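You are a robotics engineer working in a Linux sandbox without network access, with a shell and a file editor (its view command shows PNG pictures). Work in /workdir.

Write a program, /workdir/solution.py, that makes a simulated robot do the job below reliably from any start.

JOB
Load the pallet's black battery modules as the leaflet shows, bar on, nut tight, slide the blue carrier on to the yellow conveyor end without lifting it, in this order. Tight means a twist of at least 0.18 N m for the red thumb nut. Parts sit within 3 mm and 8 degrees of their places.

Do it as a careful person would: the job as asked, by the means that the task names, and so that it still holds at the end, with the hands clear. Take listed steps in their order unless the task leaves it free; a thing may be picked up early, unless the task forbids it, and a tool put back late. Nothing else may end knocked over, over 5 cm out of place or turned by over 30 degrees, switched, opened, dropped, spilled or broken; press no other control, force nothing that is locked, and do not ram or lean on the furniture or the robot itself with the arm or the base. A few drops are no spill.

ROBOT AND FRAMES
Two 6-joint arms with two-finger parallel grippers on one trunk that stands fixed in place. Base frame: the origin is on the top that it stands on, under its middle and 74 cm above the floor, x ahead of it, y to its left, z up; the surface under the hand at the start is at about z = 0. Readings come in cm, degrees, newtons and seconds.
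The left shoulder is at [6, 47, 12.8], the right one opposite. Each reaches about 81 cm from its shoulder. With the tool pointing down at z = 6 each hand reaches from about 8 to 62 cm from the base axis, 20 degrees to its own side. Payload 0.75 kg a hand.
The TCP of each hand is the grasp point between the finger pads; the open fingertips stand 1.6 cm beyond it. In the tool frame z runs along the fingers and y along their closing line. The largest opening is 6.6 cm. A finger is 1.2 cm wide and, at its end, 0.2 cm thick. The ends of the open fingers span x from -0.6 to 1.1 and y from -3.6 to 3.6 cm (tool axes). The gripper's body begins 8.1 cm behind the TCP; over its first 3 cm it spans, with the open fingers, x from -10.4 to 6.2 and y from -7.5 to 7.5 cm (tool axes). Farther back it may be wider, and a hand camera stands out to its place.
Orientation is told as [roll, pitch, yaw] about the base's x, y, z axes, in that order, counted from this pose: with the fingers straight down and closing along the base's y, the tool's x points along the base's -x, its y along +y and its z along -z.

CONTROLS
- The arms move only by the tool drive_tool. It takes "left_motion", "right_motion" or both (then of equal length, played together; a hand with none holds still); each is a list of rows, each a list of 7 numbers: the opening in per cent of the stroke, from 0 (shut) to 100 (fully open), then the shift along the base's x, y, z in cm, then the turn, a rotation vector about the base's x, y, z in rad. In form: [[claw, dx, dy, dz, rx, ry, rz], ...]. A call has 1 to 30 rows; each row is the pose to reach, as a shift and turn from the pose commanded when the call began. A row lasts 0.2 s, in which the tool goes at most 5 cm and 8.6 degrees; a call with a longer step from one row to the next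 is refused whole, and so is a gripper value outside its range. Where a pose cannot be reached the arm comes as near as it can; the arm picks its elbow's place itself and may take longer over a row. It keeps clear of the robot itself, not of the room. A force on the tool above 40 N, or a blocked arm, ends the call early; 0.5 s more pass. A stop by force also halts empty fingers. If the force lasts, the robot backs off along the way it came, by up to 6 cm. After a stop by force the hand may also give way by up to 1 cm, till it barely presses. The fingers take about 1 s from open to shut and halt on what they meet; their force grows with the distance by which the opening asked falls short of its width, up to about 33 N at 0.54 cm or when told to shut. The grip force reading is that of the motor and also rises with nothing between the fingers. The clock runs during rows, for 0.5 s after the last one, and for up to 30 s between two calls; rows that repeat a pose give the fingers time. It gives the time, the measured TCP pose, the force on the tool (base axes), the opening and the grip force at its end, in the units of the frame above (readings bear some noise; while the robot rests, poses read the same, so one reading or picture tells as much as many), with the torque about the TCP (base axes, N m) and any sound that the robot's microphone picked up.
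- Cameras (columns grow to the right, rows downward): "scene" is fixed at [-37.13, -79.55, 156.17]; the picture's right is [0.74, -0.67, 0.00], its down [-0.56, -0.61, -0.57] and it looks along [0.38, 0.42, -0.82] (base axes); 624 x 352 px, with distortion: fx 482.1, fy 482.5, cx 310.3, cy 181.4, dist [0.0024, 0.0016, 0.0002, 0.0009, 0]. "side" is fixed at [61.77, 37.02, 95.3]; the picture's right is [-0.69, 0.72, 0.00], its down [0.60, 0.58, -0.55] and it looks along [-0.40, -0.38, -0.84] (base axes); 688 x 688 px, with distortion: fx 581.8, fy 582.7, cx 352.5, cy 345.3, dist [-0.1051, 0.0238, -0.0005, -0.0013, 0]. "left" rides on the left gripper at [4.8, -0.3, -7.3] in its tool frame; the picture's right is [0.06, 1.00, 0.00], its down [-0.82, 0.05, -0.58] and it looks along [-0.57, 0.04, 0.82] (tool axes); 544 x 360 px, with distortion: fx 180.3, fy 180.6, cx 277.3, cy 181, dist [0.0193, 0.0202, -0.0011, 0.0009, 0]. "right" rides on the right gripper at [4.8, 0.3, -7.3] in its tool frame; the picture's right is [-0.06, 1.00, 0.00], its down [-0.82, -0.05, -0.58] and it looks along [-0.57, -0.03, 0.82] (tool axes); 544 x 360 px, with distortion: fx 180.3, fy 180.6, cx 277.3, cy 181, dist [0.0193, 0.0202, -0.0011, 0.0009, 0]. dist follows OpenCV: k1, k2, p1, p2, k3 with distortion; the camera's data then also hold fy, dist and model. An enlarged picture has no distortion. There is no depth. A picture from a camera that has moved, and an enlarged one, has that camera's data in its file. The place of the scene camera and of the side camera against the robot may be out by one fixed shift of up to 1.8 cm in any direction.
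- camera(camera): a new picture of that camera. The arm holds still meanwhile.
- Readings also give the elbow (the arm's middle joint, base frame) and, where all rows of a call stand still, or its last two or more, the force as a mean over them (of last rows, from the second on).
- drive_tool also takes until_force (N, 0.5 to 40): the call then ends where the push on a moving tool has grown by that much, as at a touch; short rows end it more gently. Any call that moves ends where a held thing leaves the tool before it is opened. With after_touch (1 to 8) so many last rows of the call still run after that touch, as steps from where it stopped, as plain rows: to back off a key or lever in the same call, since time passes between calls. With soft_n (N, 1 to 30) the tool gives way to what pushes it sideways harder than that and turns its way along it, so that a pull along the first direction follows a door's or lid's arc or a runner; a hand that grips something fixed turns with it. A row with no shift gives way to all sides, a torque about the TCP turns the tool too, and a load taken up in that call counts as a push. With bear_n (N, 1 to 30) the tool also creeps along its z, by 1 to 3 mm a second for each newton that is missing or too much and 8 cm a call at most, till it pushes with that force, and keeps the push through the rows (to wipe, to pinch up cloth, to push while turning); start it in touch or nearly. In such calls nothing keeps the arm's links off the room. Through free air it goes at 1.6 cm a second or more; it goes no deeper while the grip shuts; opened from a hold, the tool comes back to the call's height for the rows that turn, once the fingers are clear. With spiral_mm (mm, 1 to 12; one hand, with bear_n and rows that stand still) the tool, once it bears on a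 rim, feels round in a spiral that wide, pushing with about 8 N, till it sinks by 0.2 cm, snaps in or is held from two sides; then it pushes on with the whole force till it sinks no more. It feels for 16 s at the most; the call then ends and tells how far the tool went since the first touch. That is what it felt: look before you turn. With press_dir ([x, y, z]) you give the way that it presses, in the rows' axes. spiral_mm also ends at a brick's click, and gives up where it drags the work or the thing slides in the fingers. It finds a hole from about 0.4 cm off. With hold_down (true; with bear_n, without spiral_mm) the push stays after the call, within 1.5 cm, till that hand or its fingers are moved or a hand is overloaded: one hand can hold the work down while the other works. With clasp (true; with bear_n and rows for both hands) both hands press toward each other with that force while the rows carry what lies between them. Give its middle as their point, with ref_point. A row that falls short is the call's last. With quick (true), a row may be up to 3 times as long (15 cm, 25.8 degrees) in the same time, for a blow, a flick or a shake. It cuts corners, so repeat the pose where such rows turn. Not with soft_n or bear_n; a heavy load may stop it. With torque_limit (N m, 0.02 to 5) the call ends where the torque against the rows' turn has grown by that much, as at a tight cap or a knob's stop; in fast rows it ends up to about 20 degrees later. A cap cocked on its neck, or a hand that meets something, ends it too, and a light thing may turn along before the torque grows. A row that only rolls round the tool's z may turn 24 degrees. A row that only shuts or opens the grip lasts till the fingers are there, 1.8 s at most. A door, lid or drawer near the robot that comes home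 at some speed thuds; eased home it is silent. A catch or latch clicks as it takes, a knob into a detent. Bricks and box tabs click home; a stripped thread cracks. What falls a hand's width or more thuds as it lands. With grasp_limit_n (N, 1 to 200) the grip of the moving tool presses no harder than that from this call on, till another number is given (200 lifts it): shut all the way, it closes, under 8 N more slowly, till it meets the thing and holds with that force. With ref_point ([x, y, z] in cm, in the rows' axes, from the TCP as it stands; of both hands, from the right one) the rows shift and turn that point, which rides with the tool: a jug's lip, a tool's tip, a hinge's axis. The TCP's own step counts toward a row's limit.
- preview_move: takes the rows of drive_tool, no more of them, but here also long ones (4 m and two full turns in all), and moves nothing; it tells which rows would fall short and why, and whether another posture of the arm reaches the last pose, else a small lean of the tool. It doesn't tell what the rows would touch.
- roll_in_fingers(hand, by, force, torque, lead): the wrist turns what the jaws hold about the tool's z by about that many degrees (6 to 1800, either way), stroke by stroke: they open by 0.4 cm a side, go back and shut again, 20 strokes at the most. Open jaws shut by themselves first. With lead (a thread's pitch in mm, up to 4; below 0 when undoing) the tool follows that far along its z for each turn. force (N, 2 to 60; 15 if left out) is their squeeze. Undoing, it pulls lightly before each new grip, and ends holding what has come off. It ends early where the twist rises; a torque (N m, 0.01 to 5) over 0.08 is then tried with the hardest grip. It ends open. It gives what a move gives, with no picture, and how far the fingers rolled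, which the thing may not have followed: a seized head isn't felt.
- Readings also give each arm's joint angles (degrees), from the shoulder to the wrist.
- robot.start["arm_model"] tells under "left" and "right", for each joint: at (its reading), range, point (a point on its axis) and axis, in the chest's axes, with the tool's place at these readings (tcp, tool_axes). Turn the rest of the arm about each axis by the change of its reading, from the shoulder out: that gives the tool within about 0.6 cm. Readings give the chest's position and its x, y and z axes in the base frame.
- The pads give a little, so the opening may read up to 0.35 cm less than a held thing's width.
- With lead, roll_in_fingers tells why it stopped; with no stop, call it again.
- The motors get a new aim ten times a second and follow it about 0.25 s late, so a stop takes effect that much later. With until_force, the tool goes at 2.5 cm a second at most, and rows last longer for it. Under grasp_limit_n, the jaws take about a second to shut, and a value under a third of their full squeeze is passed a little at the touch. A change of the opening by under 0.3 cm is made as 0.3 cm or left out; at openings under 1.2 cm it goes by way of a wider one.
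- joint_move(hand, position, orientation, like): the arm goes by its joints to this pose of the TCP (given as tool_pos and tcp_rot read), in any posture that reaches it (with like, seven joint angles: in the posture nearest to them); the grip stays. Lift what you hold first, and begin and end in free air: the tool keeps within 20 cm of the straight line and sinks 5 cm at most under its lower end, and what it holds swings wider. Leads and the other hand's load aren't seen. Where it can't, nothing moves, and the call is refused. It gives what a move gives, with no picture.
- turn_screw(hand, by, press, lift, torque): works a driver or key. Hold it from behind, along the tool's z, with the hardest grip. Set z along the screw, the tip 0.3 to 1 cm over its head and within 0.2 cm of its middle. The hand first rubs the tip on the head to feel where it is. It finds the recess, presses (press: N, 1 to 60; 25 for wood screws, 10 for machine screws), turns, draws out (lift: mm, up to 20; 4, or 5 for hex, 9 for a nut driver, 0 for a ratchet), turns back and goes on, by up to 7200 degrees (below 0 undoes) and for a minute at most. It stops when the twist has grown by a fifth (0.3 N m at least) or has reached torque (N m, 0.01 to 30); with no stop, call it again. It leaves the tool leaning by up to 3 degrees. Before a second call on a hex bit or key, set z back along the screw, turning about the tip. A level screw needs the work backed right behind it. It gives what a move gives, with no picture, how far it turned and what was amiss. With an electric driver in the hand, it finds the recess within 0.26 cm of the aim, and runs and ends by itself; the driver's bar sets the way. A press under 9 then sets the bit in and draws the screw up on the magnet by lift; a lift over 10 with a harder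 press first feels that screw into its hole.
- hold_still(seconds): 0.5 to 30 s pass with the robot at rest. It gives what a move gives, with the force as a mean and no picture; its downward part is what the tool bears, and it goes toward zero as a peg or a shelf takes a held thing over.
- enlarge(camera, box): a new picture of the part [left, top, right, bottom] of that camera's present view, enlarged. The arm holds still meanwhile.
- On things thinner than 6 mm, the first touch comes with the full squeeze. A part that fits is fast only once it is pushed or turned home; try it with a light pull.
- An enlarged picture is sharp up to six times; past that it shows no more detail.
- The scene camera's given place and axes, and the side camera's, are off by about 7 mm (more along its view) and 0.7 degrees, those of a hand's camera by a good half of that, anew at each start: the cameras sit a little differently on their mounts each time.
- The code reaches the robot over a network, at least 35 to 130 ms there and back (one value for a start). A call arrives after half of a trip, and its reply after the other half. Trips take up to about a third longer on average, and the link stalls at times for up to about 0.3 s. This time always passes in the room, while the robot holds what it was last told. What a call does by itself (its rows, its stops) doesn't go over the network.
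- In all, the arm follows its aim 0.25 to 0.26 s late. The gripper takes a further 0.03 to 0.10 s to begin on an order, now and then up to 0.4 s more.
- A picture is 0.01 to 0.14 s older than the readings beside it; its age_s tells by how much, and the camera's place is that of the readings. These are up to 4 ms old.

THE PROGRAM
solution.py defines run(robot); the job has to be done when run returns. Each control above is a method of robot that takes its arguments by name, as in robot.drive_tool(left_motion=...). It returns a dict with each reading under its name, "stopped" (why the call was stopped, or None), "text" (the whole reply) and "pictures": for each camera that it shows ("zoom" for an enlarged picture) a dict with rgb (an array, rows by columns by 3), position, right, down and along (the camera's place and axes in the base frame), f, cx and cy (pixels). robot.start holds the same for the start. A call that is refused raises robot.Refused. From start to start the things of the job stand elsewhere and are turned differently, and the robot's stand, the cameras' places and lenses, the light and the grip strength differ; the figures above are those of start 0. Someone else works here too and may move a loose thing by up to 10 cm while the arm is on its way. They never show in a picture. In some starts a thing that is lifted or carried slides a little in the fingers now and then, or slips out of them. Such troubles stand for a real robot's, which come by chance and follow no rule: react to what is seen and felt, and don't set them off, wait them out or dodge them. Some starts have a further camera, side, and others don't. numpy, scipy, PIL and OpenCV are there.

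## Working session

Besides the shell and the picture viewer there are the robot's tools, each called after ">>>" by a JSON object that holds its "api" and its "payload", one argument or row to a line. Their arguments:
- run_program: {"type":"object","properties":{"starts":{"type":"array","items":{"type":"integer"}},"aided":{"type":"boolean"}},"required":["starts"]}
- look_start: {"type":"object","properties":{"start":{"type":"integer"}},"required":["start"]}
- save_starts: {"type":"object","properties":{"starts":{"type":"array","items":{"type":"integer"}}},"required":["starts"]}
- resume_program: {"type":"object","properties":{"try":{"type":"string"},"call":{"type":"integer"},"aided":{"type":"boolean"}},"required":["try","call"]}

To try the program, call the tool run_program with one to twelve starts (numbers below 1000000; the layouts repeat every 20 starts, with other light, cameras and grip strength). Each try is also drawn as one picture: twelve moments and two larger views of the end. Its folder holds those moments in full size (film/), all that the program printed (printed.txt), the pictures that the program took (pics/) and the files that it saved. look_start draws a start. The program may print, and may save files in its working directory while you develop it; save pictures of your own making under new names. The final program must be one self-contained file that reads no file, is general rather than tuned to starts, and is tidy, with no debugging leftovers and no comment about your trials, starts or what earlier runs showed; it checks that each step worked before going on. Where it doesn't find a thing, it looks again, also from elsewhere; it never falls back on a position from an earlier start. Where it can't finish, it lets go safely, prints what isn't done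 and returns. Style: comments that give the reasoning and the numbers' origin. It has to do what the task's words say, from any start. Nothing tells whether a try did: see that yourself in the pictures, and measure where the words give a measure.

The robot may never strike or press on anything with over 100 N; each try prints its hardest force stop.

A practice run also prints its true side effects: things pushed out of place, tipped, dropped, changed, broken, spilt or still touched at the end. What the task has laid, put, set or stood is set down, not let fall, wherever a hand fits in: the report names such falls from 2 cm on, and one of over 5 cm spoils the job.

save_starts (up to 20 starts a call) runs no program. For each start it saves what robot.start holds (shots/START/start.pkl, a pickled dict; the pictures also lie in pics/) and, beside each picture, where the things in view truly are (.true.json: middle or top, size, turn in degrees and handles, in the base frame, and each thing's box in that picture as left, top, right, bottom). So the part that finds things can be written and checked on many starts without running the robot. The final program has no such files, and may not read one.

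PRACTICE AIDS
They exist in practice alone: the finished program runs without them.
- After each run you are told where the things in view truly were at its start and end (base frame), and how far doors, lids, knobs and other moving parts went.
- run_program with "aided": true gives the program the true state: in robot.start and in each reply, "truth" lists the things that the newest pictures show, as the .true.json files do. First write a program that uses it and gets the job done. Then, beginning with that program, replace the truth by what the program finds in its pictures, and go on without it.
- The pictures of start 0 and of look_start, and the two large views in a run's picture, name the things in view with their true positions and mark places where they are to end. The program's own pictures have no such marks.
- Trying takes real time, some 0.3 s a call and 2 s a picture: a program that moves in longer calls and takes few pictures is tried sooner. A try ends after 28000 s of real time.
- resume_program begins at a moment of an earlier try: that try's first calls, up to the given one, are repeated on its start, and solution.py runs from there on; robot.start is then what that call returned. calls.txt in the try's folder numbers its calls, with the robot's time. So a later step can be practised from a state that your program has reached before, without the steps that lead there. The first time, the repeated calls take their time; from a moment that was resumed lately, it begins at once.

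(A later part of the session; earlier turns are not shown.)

View /workdir/v/scene0.png

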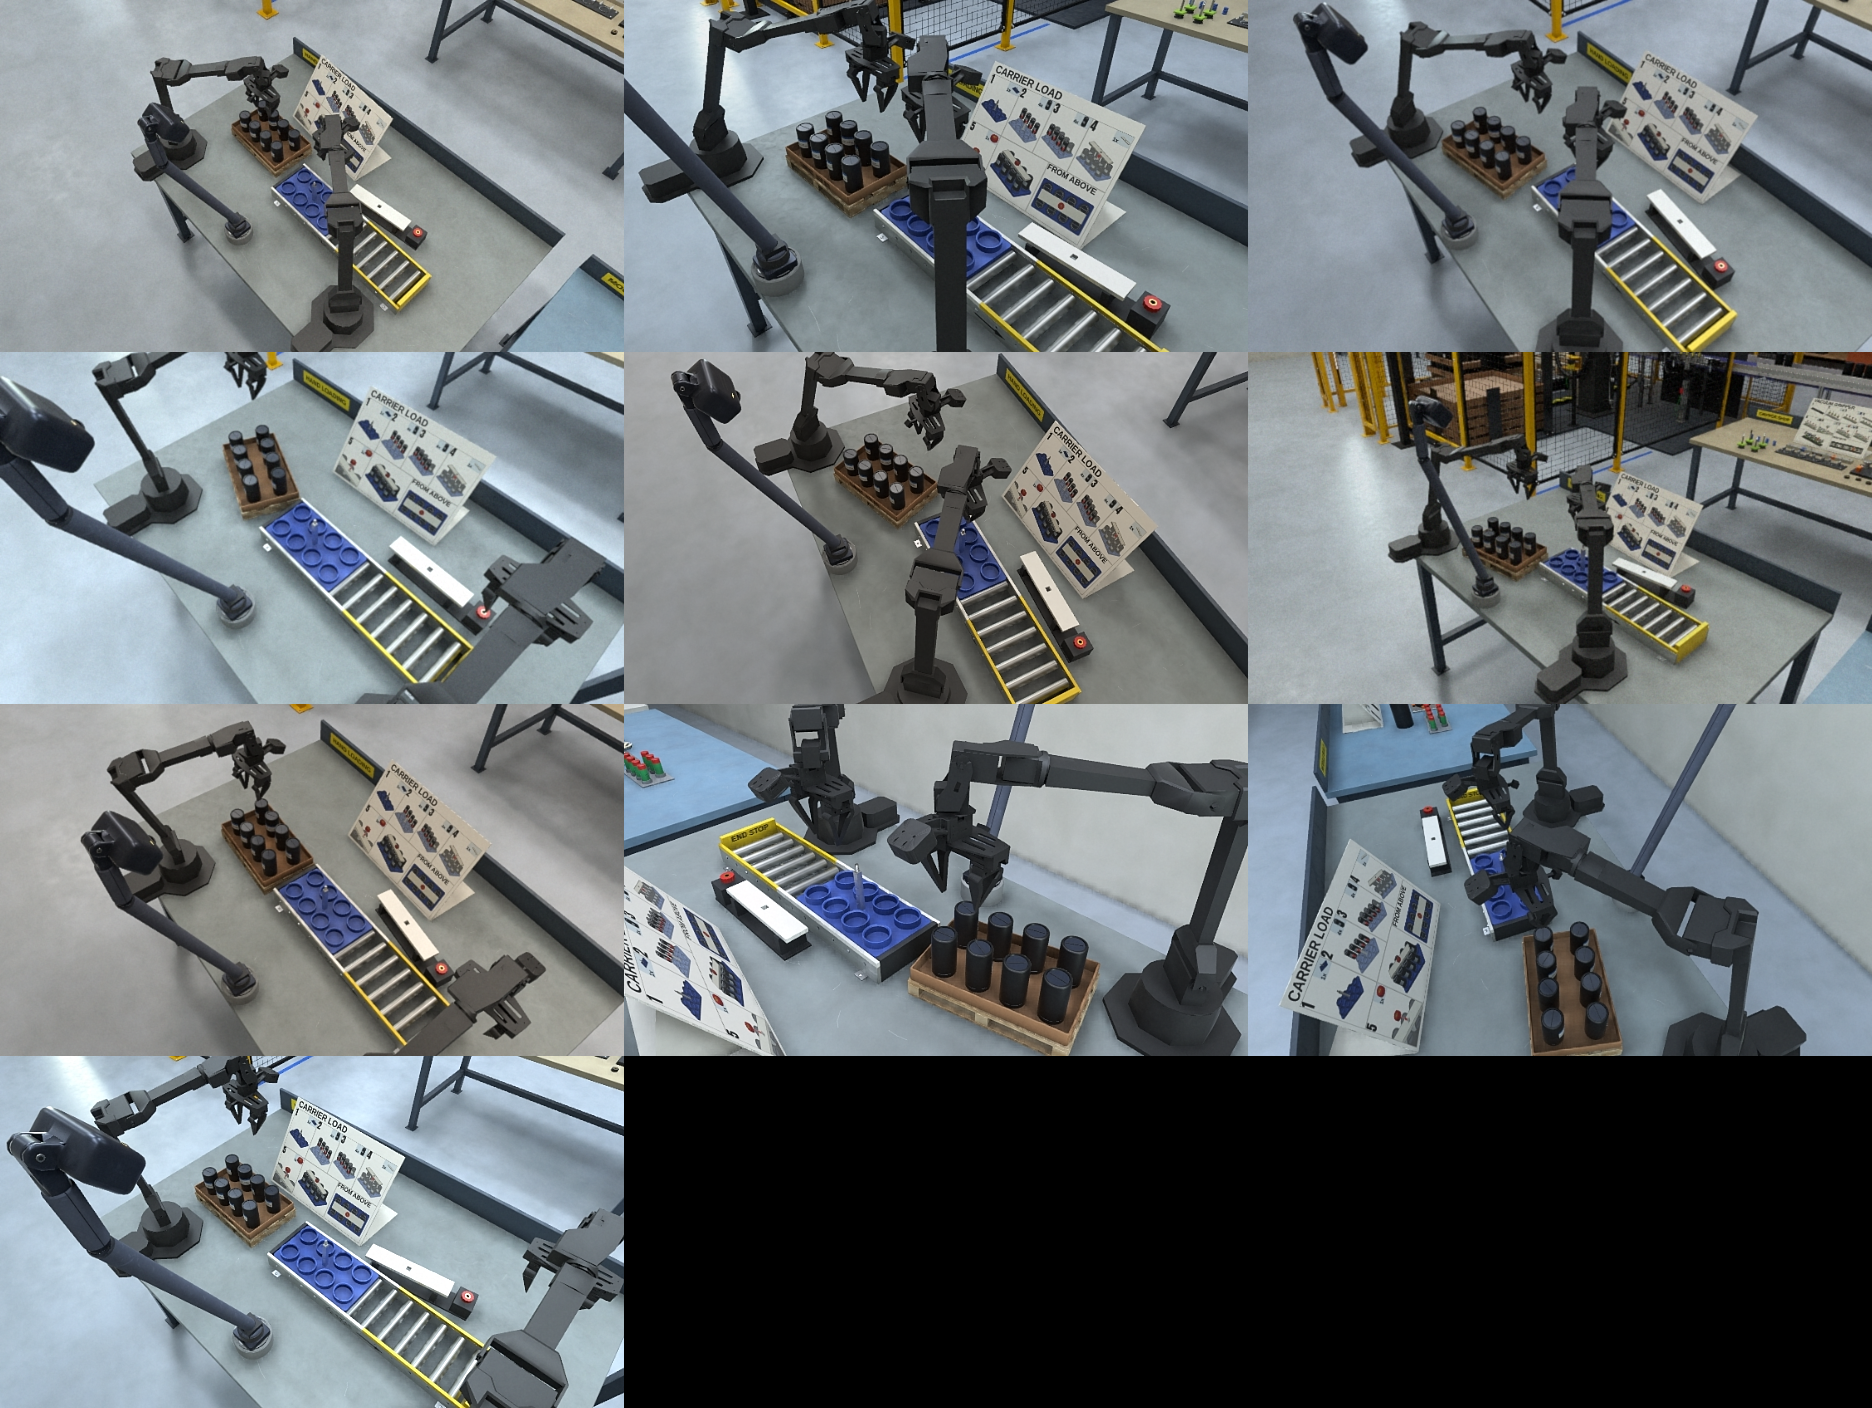

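View /workdir/v/scene1.png

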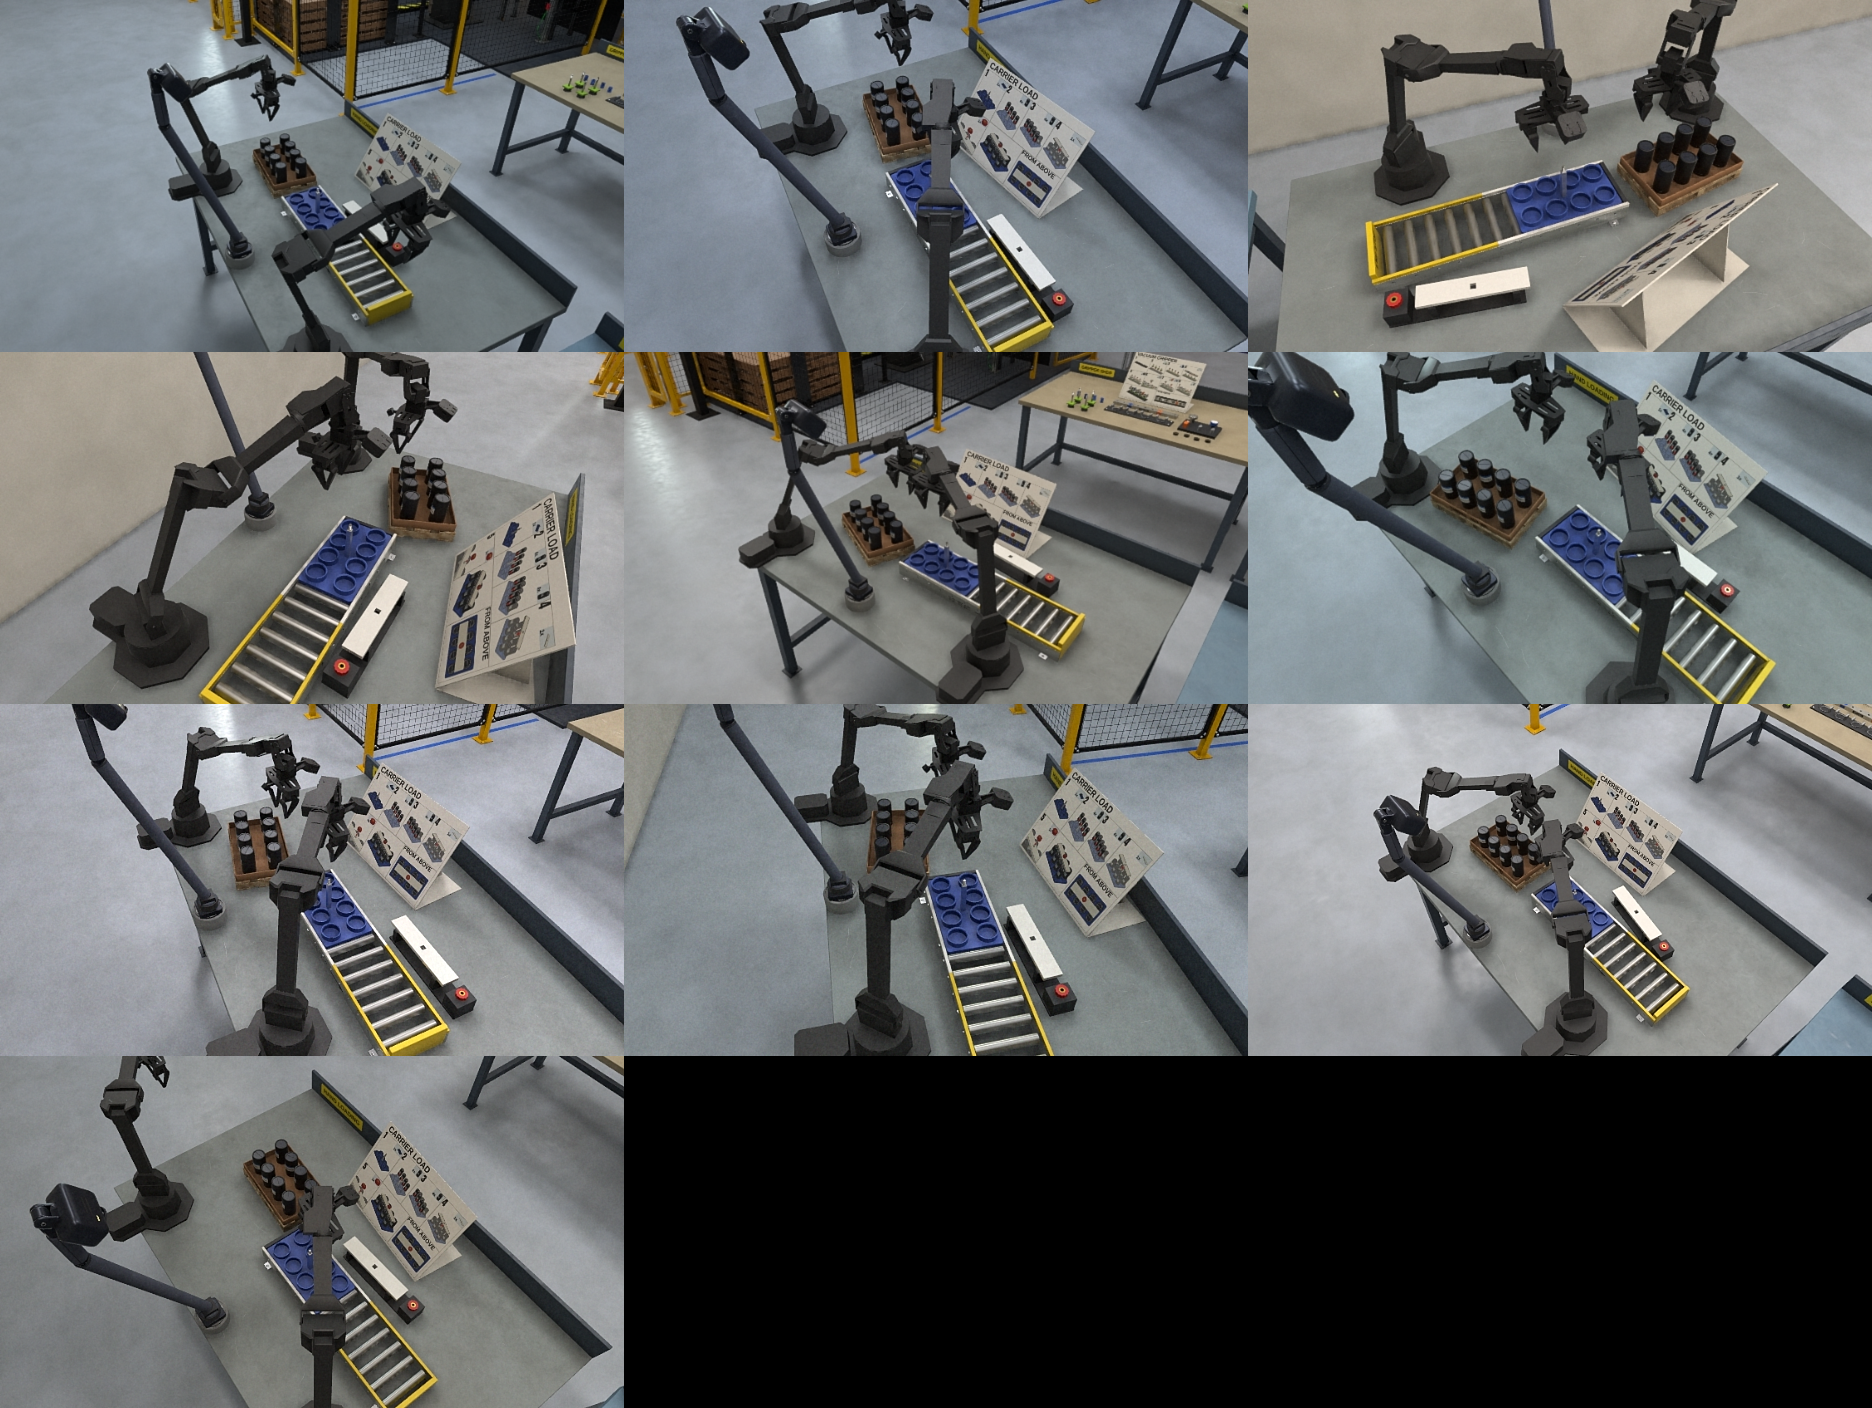

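```bash
cd /workdir; cat > solution.py <<'E'
import numpy as np
from PIL import Image
def run(robot):
    r=robot.drive_tool(left_motion=[[100,0,3*k,0.5*k,0,0,0] for k in range(1,11)],right_motion=[[100,-0.8*k,-4.5*k,1*k,0,0,0] for k in range(1,11)])
    print(r['text']); print(r.keys(), list(r['pictures']))
    for n,box in enumerate([(325,55,525,250),(330,80,440,160),(420,90,520,175),(325,130,430,215),(400,160,500,245),(240,185,390,290),(385,210,555,345),(160,100,290,215)]):
        r=robot.enlarge(camera='scene',box=list(box))
        p=r['pictures']['zoom']
        print(p['rgb'].shape,{k:v for k,v in p.items() if k!='rgb'})
        Image.fromarray(p['rgb']).save(f'z{n}.png')
    print(r['text'])
    print([m for m in dir(robot) if not m.startswith('__')])
E
```

```text
(no output)
```

>>> {"api": "run_program", "payload": {
  "starts": [1],
  "aided": true
}}

```text
start 1: the program ran to its end; ended at 4 s after 9 calls; force stops 0; side effects: none; picture: runs/002_start1/film.png
truly, at the start (base frame, cm): compact battery module middle [34.0, 31.6, 8.3], turned -104.0 degrees; compact battery module middle [34.4, 24.8, 8.3], turned -56.0 degrees; compact battery module middle [34.4, 18.1, 8.3], turned -123.0 degrees; compact battery module middle [34.7, 11.2, 8.3], turned -91.0 degrees; compact battery module middle [25.0, 31.1, 8.3], turned -73.0 degrees; compact battery module middle [25.2, 24.3, 8.3], turned -83.0 degrees; compact battery module middle [25.7, 17.6, 8.3], turned -105.0 degrees; compact battery module middle [26.1, 10.7, 8.3], turned -115.0 degrees; hold-down bar middle [46.5, -39.4, 5.5], turned -85.0 degrees; red thumb nut middle [47.9, -55.9, 5.7], turned -85.0 degrees; blue carrier middle [32.5, -15.2, 10.4], turned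 -90.0 degrees; shallow cardboard tray middle [30.0, 21.2, 5.0], turned -87.0 degrees; quarter pallet middle [30.0, 21.2, 1.8], turned -87.0 degrees; conveyor roller middle [32.5, -29.3, 3.0], turned to 0.0 degrees (shut 0.0, open 360.0); conveyor roller middle [32.5, -34.3, 3.0], turned to 0.0 degrees (shut 0.0, open 360.0); loading leaflet middle [63.4, -15.2, 13.3], turned -89.0 degrees
truly, at the end (base frame, cm): compact battery module middle [34.0, 31.6, 8.3], turned -104.0 degrees; compact battery module middle [34.4, 24.8, 8.3], turned -56.0 degrees; compact battery module middle [34.4, 18.1, 8.3], turned -123.0 degrees; compact battery module middle [34.7, 11.2, 8.3], turned -91.0 degrees; compact battery module middle [25.0, 31.1, 8.3], turned -73.0 degrees; compact battery module middle [25.2, 24.3, 8.3], turned -83.0 degrees; compact battery module middle [25.7, 17.6, 8.3], turned -105.0 degrees; compact battery module middle [26.1, 10.7, 8.3], turned -115.0 degrees; hold-down bar middle [46.5, -39.4, 5.5], turned -85.0 degrees; red thumb nut middle [47.9, -55.9, 5.7], turned -85.0 degrees; blue carrier middle [32.5, -15.2, 10.4], turned -90.0 degrees; shallow cardboard tray middle [30.0, 21.2, 5.0], turned -87.0 degrees; conveyor roller middle [32.5, -59.6, 3.0], turned to 0.0 degrees (shut 0.0, open 360.0); conveyor roller middle [32.5, -54.5, 3.0], turned to 0.0 degrees (shut 0.0, open 360.0); quarter pallet middle [30.0, 21.2, 1.8], turned -87.0 degrees; conveyor roller middle [32.5, -49.5, 3.0], turned to 0.0 degrees (shut 0.0, open 360.0)
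truly, parts that move: conveyor roller turns from 0 (shut) to 360 (open) degrees: 0 at the start, 0 to 0 on the way, 0 at the end; conveyor roller turns from 0 (shut) to 360 (open) degrees: 0 at the start, 0 to 0 on the way, 0 at the end; conveyor roller turns from 0 (shut) to 360 (open) degrees: 0 at the start, 0 to 0 on the way, 0 at the end; conveyor roller turns from 0 (shut) to 360 (open) degrees: 0 at the start, 0 to 0 on the way, 0 at the end; conveyor roller turns from 0 (shut) to 360 (open) degrees: 0 at the start, 0 to 0 on the way, 0 at the end
_tcp_rot', 'left_ft_force', 'left_torque', 'left_grip_width', 'left_finger_force', 'left_joint angles', 'left_elbow', 'right_tool_pos', 'right_tcp_rot', 'right_ft_force', 'right_torque', 'right_grip_width', 'right_finger_force', 'right_joint angles', 'right_elbow', "left joints allow a turn about the tool's z of", "right joints allow a turn about the tool's z of", 'chest position', 'chest axes', 'truth', 'pictures']) []
(350, 624, 3) {'position': array([-18.87, -72.39,  80.1 ]), 'right': array([ 0.7573, -0.6531,  0.    ]), 'down': array([-0.4127, -0.4786, -0.775 ]), 'along': array([ 0.5061,  0.5869, -0.632 ]), 'f': 866.8, 'cx': 106.0, 'cy': 226.9, 'age_s': 0.056}
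(350, 624, 3) {'position': array([-18.87, -72.39,  80.1 ]), 'right': array([ 0.7573, -0.6531,  0.    ]), 'down': array([-0.4127, -0.4786, -0.775 ]), 'along': array([ 0.5061,  0.5869, -0.632 ]), 'f': 2113.6, 'cx': -15.2, 'cy': 443.9, 'age_s': 0.035}
(350, 624, 3) {'position': array([-18.87, -72.39,  80.1 ]), 'right': array([ 0.7573, -0.6531,  0.    ]), 'down': array([-0.4127, -0.4786, -0.775 ]), 'along': array([ 0.5061,  0.5869, -0.632 ]), 'f': 1989.6, 'cx': -346.2, 'cy': 376.4, 'age_s': 0.034}
(350, 624, 3) {'position': array([-18.87, -72.39,  80.1 ]), 'right': array([ 0.7573, -0.6531,  0.    ]), 'down': array([-0.4127, -0.4786, -0.775 ]), 'along': array([ 0.5061,  0.5869, -0.632 ]), 'f': 1987.6, 'cx': 35.1, 'cy': 211.6, 'age_s': 0.024}
(350, 624, 3) {'position': array([-18.87, -72.39,  80.1 ]), 'right': array([ 0.7573, -0.6531,  0.    ]), 'down': array([-0.4127, -0.4786, -0.775 ]), 'along': array([ 0.5061,  0.5869, -0.632 ]), 'f': 1987.6, 'cx': -263.5, 'cy': 88.2, 'age_s': 0.023}
(350, 624, 3) {'position': array([-18.87, -72.39,  80.1 ]), 'right': array([ 0.7573, -0.6531,  0.    ]), 'down': array([-0.4127, -0.4786, -0.775 ]), 'along': array([ 0.5061,  0.5869, -0.632 ]), 'f': 1609.0, 'cx': 296.4, 'cy': -12.0, 'age_s': 0.046}
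(350, 624, 3) {'position': array([-18.87, -72.39,  80.1 ]), 'right': array([ 0.7573, -0.6531,  0.    ]), 'down': array([-0.4127, -0.4786, -0.775 ]), 'along': array([ 0.5061,  0.5869, -0.632 ]), 'f': 1252.5, 'cx': -102.2, 'cy': -74.2, 'age_s': 0.045}
(350, 624, 3) {'position': array([-18.87, -72.39,  80.1 ]), 'right': array([ 0.7573, -0.6531,  0.    ]), 'down': array([-0.4127, -0.4786, -0.775 ]), 'along': array([ 0.5061,  0.5869, -0.632 ]), 'f': 1468.5, 'cx': 571.9, 'cy': 247.7, 'age_s': 0.024}
3.05 times; it has an f, cx and cy of its own
['Refused', '_answer', '_n', 'start']
```

```bash
cd /workdir; ls -R runs/002_start1; head -60 runs/002_start1/printed.txt; cat runs/002_start1/calls.txt | cut -c1-300; python3 -c "
from PIL import Image
import glob
d='runs/002_start1/'
fs=sorted(glob.glob(d+'**/z?.png',recursive=True));print(fs)
ims=[Image.open(f) for f in fs]
w,h=624,350
W=Image.new('RGB',(w*2,h*4))
for k,im in enumerate(ims): W.paste(im,((k%2)*w,(k//2)*h))
W.save('v/a.png')
"
```

```text
runs/002_start1:
calls.txt
film
film.png
pics
printed.txt
solution.py
z0.png
z1.png
z2.png
z3.png
z4.png
z5.png
z6.png
z7.png

runs/002_start1/film:
00_0s.png
01_0s.png
02_0s.png
03_0s.png
04_0s.png
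05_0s.png
06_4s.png
07_4s.png
08_4s.png
09_4s.png
10_4s.png
11_4s.png

runs/002_start1/pics:
000_left.json
000_left.png
000_right.json
000_right.png
000_scene.json
000_scene.png
000_side.json
000_side.png
002_zoom.json
002_zoom.png
003_zoom.json
003_zoom.png
004_zoom.json
004_zoom.png
005_zoom.json
005_zoom.png
006_zoom.json
006_zoom.png
007_zoom.json
007_zoom.png
008_zoom.json
008_zoom.png
009_zoom.json
009_zoom.png
t: 2.6
left_tool_pos: [34.22, 40.12, 30.69]
left_tcp_rot: [-0.1, 1.2, -0.1]
left_ft_force: [3.1, -0.3, 1.6]
left_torque: [-0.1, -0.1, -0.01]
left_grip_width: 6.59
left_finger_force: 0.1
left_joint angles: [13.5, -10.5, 0.0, 86.5, 0.4, 105.2, 13.4]
left_elbow: [6.4, 46.9, 43.41]
right_tool_pos: [25.32, -56.71, 36.15]
right_tcp_rot: [0.7, 0.0, 0.4]
right_ft_force: [-2.7, 0.3, -4.7]
right_torque: [-0.01, -0.11, 0.02]
right_grip_width: 6.59
right_finger_force: 0.1
right_joint angles: [-27.2, -21.1, 0.0, 85.0, 0.6, 116.4, -27.3]
right_elbow: [1.3, -44.6, 42.9]
left joints allow a turn about the tool's z of: [180.0, -160.0]
right joints allow a turn about the tool's z of: [200.0, -140.0]
chest position: [0.0, -0.02, 12.8]
chest axes: [[1.0, 0.0, 0.0], [0.0, 1.0, 0.0], [0.0, 0.0, 1.0]]
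dict_keys(['stopped', 'text', 't', 'left_tool_pos', 'left_tcp_rot', 'left_ft_force', 'left_torque', 'left_grip_width', 'left_finger_force', 'left_joint angles', 'left_elbow', 'right_tool_pos', 'right_tcp_rot', 'right_ft_force', 'right_torque', 'right_grip_width', 'right_finger_force', 'right_joint angles', 'right_elbow', "left joints allow a turn about the tool's z of", "right joints allow a turn about the tool's z of", 'chest position', 'chest axes', 'truth', 'pictures']) []
(350, 624, 3) {'position': array([-18.87, -72.39,  80.1 ]), 'right': array([ 0.7573, -0.6531,  0.    ]), 'down': array([-0.4127, -0.4786, -0.775 ]), 'along': array([ 0.5061,  0.5869, -0.632 ]), 'f': 866.8, 'cx': 106.0, 'cy': 226.9, 'age_s': 0.056}
(350, 624, 3) {'position': array([-18.87, -72.39,  80.1 ]), 'right': array([ 0.7573, -0.6531,  0.    ]), 'down': array([-0.4127, -0.4786, -0.775 ]), 'along': array([ 0.5061,  0.5869, -0.632 ]), 'f': 2113.6, 'cx': -15.2, 'cy': 443.9, 'age_s': 0.035}
(350, 624, 3) {'position': array([-18.87, -72.39,  80.1 ]), 'right': array([ 0.7573, -0.6531,  0.    ]), 'down': array([-0.4127, -0.4786, -0.775 ]), 'along': array([ 0.5061,  0.5869, -0.632 ]), 'f': 1989.6, 'cx': -346.2, 'cy': 376.4, 'age_s': 0.034}
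(350, 624, 3) {'position': array([-18.87, -72.39,  80.1 ]), 'right': array([ 0.7573, -0.6531,  0.    ]), 'down': array([-0.4127, -0.4786, -0.775 ]), 'along': array([ 0.5061,  0.5869, -0.632 ]), 'f': 1987.6, 'cx': 35.1, 'cy': 211.6, 'age_s': 0.024}
(350, 624, 3) {'position': array([-18.87, -72.39,  80.1 ]), 'right': array([ 0.7573, -0.6531,  0.    ]), 'down': array([-0.4127, -0.4786, -0.775 ]), 'along': array([ 0.5061,  0.5869, -0.632 ]), 'f': 1987.6, 'cx': -263.5, 'cy': 88.2, 'age_s': 0.023}
(350, 624, 3) {'position': array([-18.87, -72.39,  80.1 ]), 'right': array([ 0.7573, -0.6531,  0.    ]), 'down': array([-0.4127, -0.4786, -0.775 ]), 'along': array([ 0.5061,  0.5869, -0.632 ]), 'f': 1609.0, 'cx': 296.4, 'cy': -12.0, 'age_s': 0.046}
(350, 624, 3) {'position': array([-18.87, -72.39,  80.1 ]), 'right': array([ 0.7573, -0.6531,  0.    ]), 'down': array([-0.4127, -0.4786, -0.775 ]), 'along': array([ 0.5061,  0.5869, -0.632 ]), 'f': 1252.5, 'cx': -102.2, 'cy': -74.2, 'age_s': 0.045}
(350, 624, 3) {'position': array([-18.87, -72.39,  80.1 ]), 'right': array([ 0.7573, -0.6531,  0.    ]), 'down': array([-0.4127, -0.4786, -0.775 ]), 'along': array([ 0.5061,  0.5869, -0.632 ]), 'f': 1468.5, 'cx': 571.9, 'cy': 247.7, 'age_s': 0.024}
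3.05 times; it has an f, cx and cy of its own
['Refused', '_answer', '_n', 'start']
1 2.6 s drive_tool
2 2.7 s enlarge
3 2.9 s enlarge
4 3.1 s enlarge
5 3.3 s enlarge
6 3.5 s enlarge
7 3.6 s enlarge
8 3.9 s enlarge
9 4.0 s enlarge
['runs/002_start1/z0.png', 'runs/002_start1/z1.png', 'runs/002_start1/z2.png', 'runs/002_start1/z3.png', 'runs/002_start1/z4.png', 'runs/002_start1/z5.png', 'runs/002_start1/z6.png', 'runs/002_start1/z7.png']
```

View /workdir/v/a.png

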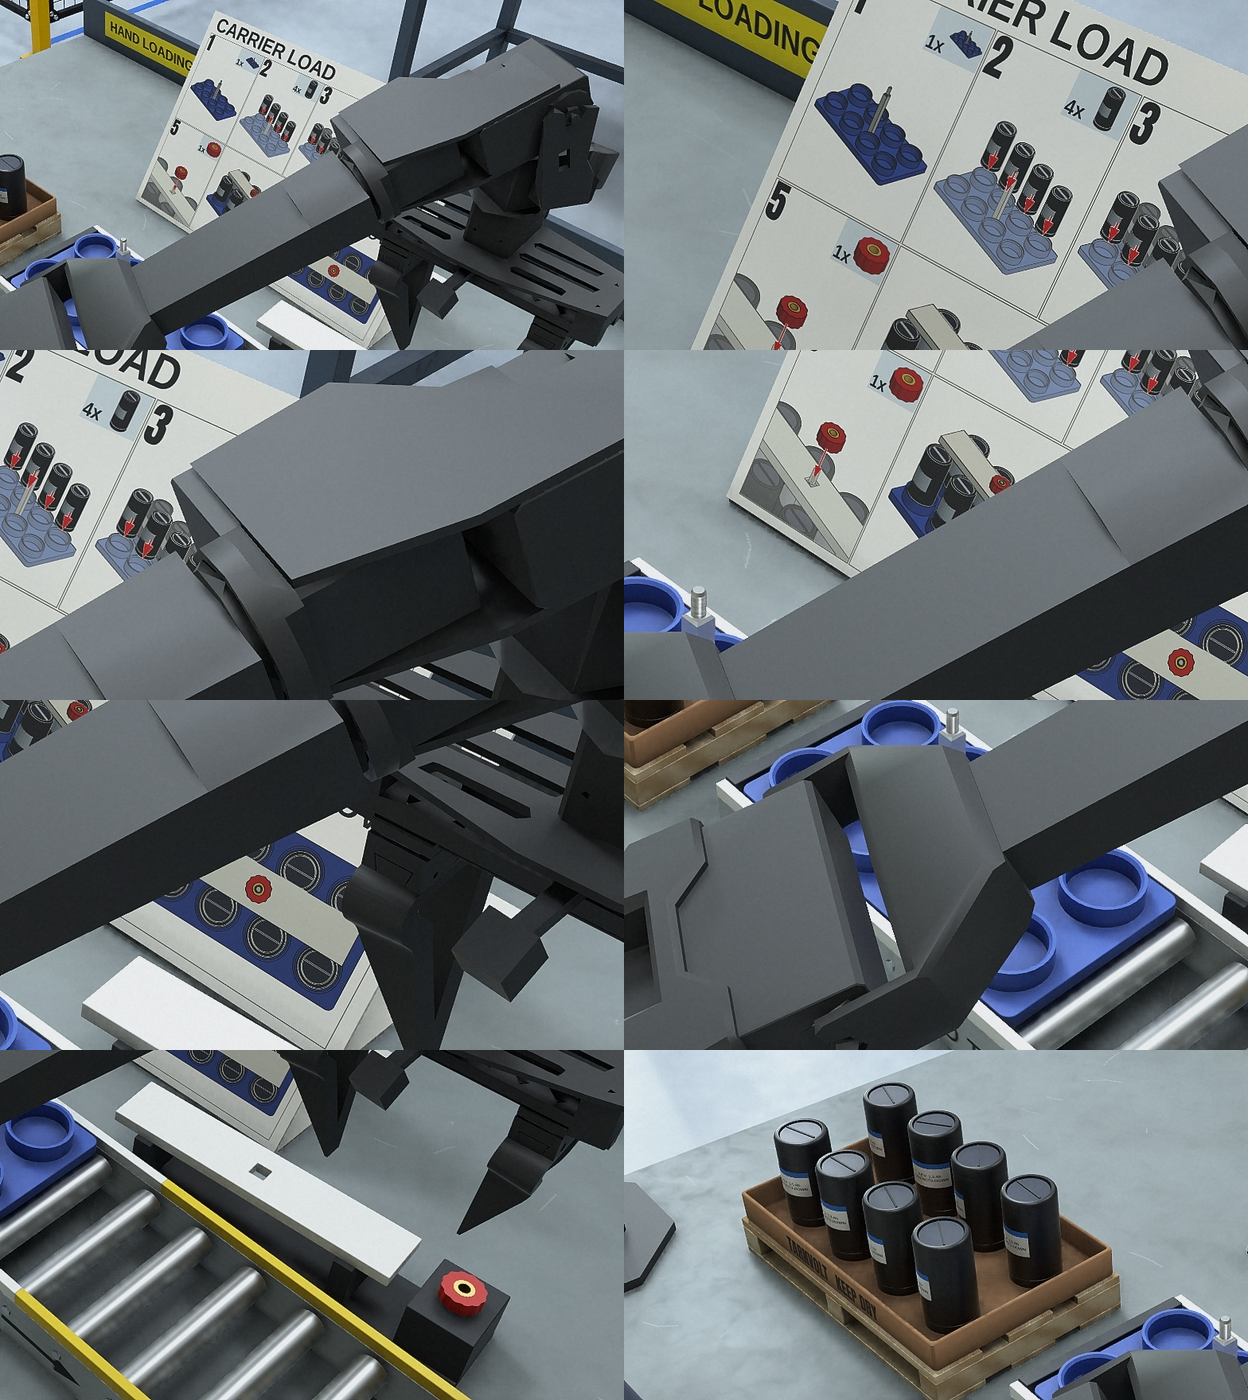

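```bash
cd /workdir; cat > solution.py <<'E'
import numpy as np
from PIL import Image
def run(robot):
    for n,box in enumerate([(272,30,412,190),(285,50,355,100),(330,65,405,130),(272,90,345,160),(320,120,400,185),(262,190,385,290),(365,180,490,275),(295,175,345,215)]):
        r=robot.enlarge(camera='scene',box=list(box))
        p=r['pictures']['zoom']
        Image.fromarray(p['rgb']).save(f'z{n}.png')
E
cat > mont.py <<'E'
import sys,glob
from PIL import Image
out,cols=sys.argv[1],int(sys.argv[2])
fs=sys.argv[3:]
ims=[Image.open(f) for f in fs]
w=max(i.size[0] for i in ims);h=max(i.size[1] for i in ims)
W=Image.new('RGB',(w*cols,h*((len(ims)+cols-1)//cols)))
for k,im in enumerate(ims): W.paste(im,((k%cols)*w,(k//cols)*h))
W.save(out)
E
```

```text
(no output)
```

>>> {"api": "run_program", "payload": {
  "starts": [9]
}}

```text
start 9: the program ran to its end; ended at 1 s after 8 calls; force stops 0; side effects: none; picture: runs/003_start9/film.png
truly, at the start (base frame, cm): compact battery module middle [34.7, 47.2, 8.3], turned -110.0 degrees; compact battery module middle [34.4, 40.4, 8.3], turned -61.0 degrees; compact battery module middle [33.8, 33.7, 8.3], turned -129.0 degrees; compact battery module middle [33.4, 26.9, 8.3], turned -96.0 degrees; compact battery module middle [25.7, 47.6, 8.3], turned -79.0 degrees; compact battery module middle [25.3, 40.9, 8.3], turned -88.0 degrees; compact battery module middle [25.1, 34.1, 8.3], turned -110.0 degrees; compact battery module middle [24.8, 27.2, 8.3], turned -120.0 degrees; hold-down bar middle [41.8, -18.4, 5.5], turned -80.0 degrees; red thumb nut middle [44.6, -34.7, 5.7], turned -80.0 degrees; blue carrier middle [27.5, -0.2, 10.4], turned -90.0 degrees; shallow cardboard tray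 middle [29.7, 37.2, 5.0], turned -93.0 degrees; quarter pallet middle [29.7, 37.2, 1.8], turned -93.0 degrees; conveyor roller middle [27.5, -44.6, 3.0], turned to 0.0 degrees (shut 0.0, open 360.0); conveyor roller middle [27.5, -39.5, 3.0], turned to 0.0 degrees (shut 0.0, open 360.0); conveyor roller middle [27.5, -34.5, 3.0], turned to 0.0 degrees (shut 0.0, open 360.0)
truly, at the end (base frame, cm): compact battery module middle [34.7, 47.2, 8.3], turned -110.0 degrees; compact battery module middle [34.4, 40.4, 8.3], turned -61.0 degrees; compact battery module middle [33.8, 33.7, 8.3], turned -129.0 degrees; compact battery module middle [33.4, 26.9, 8.3], turned -96.0 degrees; compact battery module middle [25.7, 47.6, 8.3], turned -79.0 degrees; compact battery module middle [25.3, 40.9, 8.3], turned -88.0 degrees; compact battery module middle [25.1, 34.1, 8.3], turned -110.0 degrees; compact battery module middle [24.8, 27.2, 8.3], turned -120.0 degrees; hold-down bar middle [41.8, -18.4, 5.5], turned -80.0 degrees; red thumb nut middle [44.6, -34.7, 5.7], turned -80.0 degrees; blue carrier middle [27.5, -0.2, 10.4], turned -90.0 degrees; shallow cardboard tray middle [29.7, 37.2, 5.0], turned -93.0 degrees; quarter pallet middle [29.7, 37.2, 1.8], turned -93.0 degrees; conveyor roller middle [27.5, -44.6, 3.0], turned to 0.0 degrees (shut 0.0, open 360.0); conveyor roller middle [27.5, -39.5, 3.0], turned to 0.0 degrees (shut 0.0, open 360.0); conveyor roller middle [27.5, -34.5, 3.0], turned to 0.0 degrees (shut 0.0, open 360.0)
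truly, parts that move: conveyor roller turns from 0 (shut) to 360 (open) degrees: 0 at the start, 0 to 0 on the way, 0 at the end; conveyor roller turns from 0 (shut) to 360 (open) degrees: 0 at the start, 0 to 0 on the way, 0 at the end; conveyor roller turns from 0 (shut) to 360 (open) degrees: 0 at the start, 0 to 0 on the way, 0 at the end
```

```bash
cd /workdir; python3 mont.py v/a.png 2 runs/003_start9/z?.png
```

```text
(no output)
```

View /workdir/v/a.png

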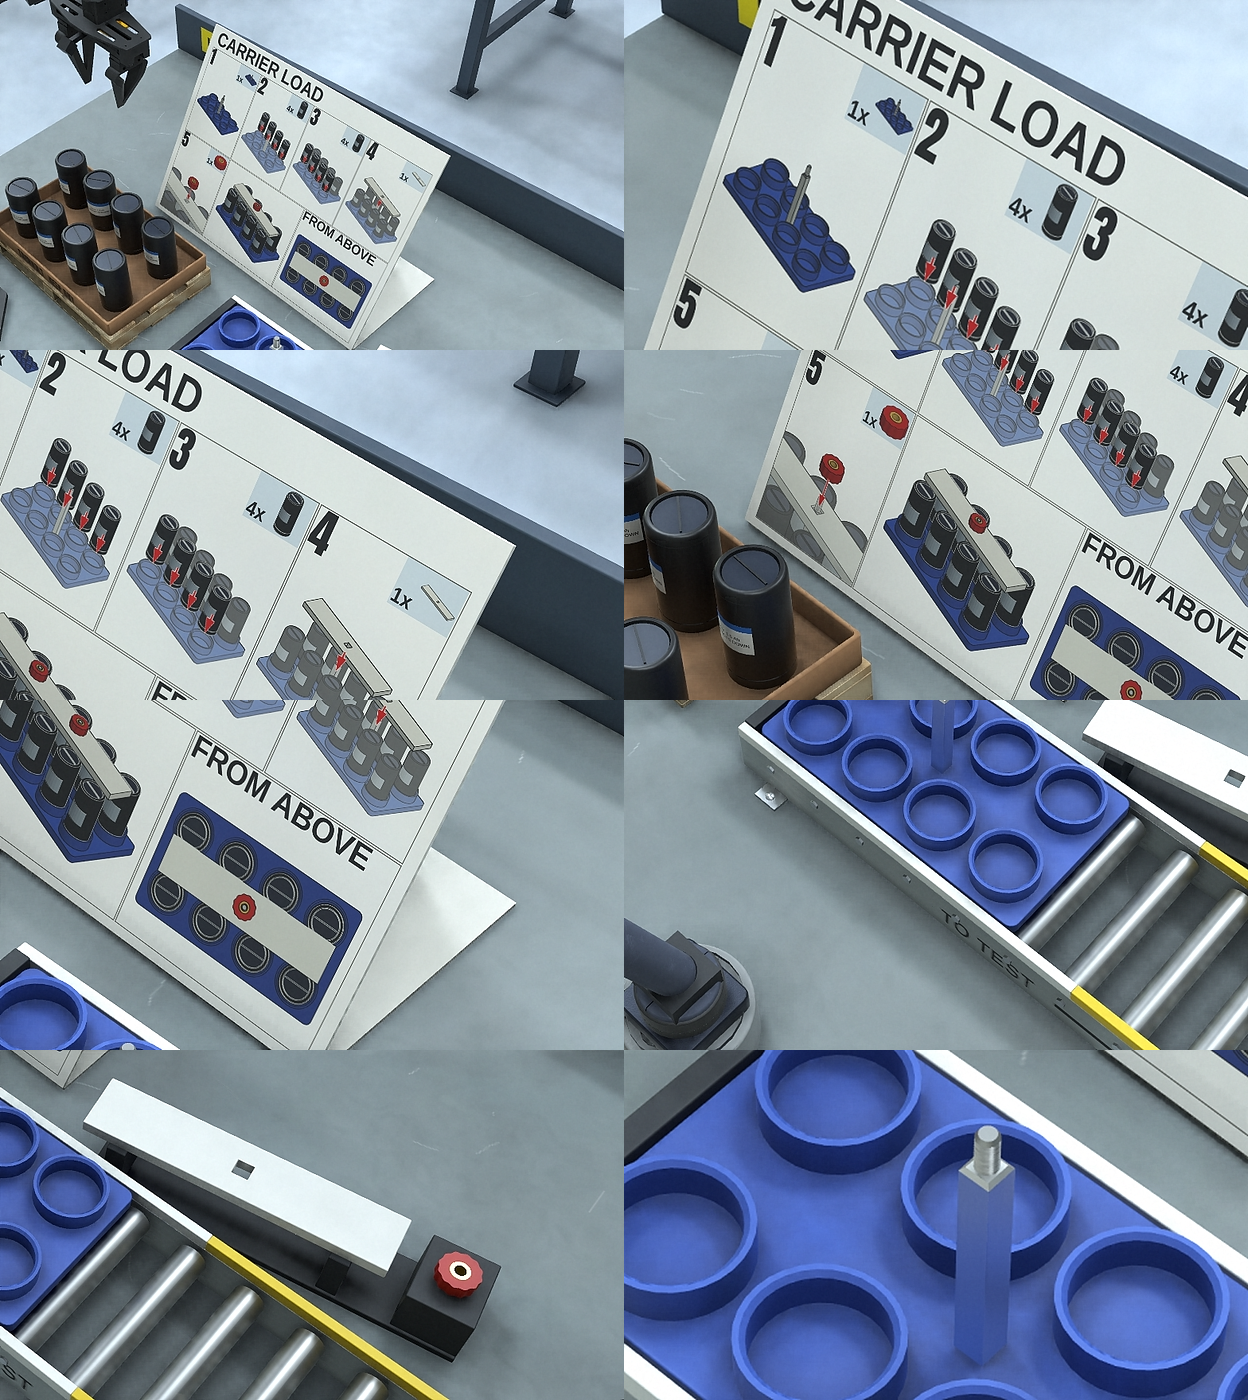

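```bash
cd /workdir; mkdir -p dev; cat > dev/xlib.py <<'E'
import numpy as np, pickle, cv2
from scipy.spatial.transform import Rotation as Rot
R0=np.diag([-1.,1.,-1.])
def rpy(r=0,p=0,y=0): return Rot.from_euler('xyz',[r,p,y],degrees=True).as_matrix()@R0
LOG=[]
class Arm:
    def __init__(s,robot,side):
        s.robot,s.side=robot,side; s.claw=100; s.r=robot.start
    @property
    def p(s): return np.array(s.r[s.side+'_tool_pos'])
    @property
    def R(s): return rpy(*s.r[s.side+'_tcp_rot'])
    def rel(s,d,w=(0,0,0),claw=None,step=3.,hold=1,**kw):
        d=np.array(d,float);w=np.array(w,float)
        if claw is not None: s.claw=claw
        n=int(max(1,np.ceil(np.linalg.norm(d)/step),np.ceil(np.degrees(np.linalg.norm(w))/7)))
        rows=[[s.claw,*(d*k/n),*(w*k/n)] for k in range(1,n+1)]
        rows+=[rows[-1]]*hold
        s.r=s.robot.drive_tool(**{s.side+'_motion':[[float(x) for x in r] for r in rows]},**kw)
        if s.r['stopped']: print('STOP',s.r['stopped'])
        return s.r
    def go(s,p,R,n=1,**kw):
        for i in range(n):
            s.rel(np.array(p)-s.p,Rot.from_matrix(R@s.R.T).as_rotvec(),**kw)
            print(s.side,'go',np.round(p,2),'err',np.round(s.p-p,2),np.round(Rot.from_matrix(s.R@R.T).as_rotvec(degrees=True),1),'F',s.r[s.side+'_ft_force'],'t',s.r['t'])
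    def shot(s,tag,box=None,cam=None):
        cam=cam or s.side
        r=s.robot.camera(camera=cam) if box is None else s.robot.enlarge(camera=cam,box=list(box))
        pic=r['pictures'][cam if box is None else 'zoom']
        LOG.append(dict(tag=tag,side=s.side,cam=cam,pic=pic,read={k:v for k,v in s.r.items() if k not in('pictures',)},own={k:v for k,v in r.items() if k!='pictures'}))
        return pic
def dump(): pickle.dump(LOG,open('log.pkl','wb'))
E
cat > dev/e1.py <<'E'
def run(robot):
    L,Rr=Arm(robot,'left'),Arm(robot,'right')
    C=np.array([27.5,-0.2,0])
    for A in (L,Rr):
        sg=1 if A is L else -1
        A.r=L.r
        A.go([25,sg*20,30],rpy()); A.shot('high')
        for (d,yaw,pit) in [((-5,0,28),0,0),((-5,0,21),0,0),((-5,sg*8,21),0,0),((0,sg*8,21),-90*sg,0),((0,sg*12,26),-90*sg,0),((-3,sg*5,24),-45*sg,0),((-3,0,24),30*sg,0),((-3,0,24),0,25)]:
            A.go(C+d,rpy(0,pit,yaw),n=2); A.shot('car')
        if A is L:
            print(A.r['text'])
            A.go([27,37,22],rpy(0,0,0),n=2); A.shot('pal')
            A.go([27,45,20],rpy(0,0,-90),n=2); A.shot('pal')
            A.go([27,45,30],rpy(0,0,0))
        else:
            A.go([39,-18,22],rpy(0,0,0),n=2); A.shot('bar')
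            A.go([42,-22,16],rpy(0,0,90),n=2); A.shot('bar')
            A.go([43,-34,14],rpy(0,0,0),n=2); A.shot('nut')
            A.go([12,-25,20],rpy(0,0,0),n=2)
            for c in (100,70,40,0):
                A.rel([0,0,0],claw=c,hold=5); A.shot('fing'); print(c,A.r['right_grip_width'])
    print(LOG[-1]['own']['text'])
    dump()
E
cat dev/xlib.py dev/e1.py > solution.py
```

```text
(no output)
```

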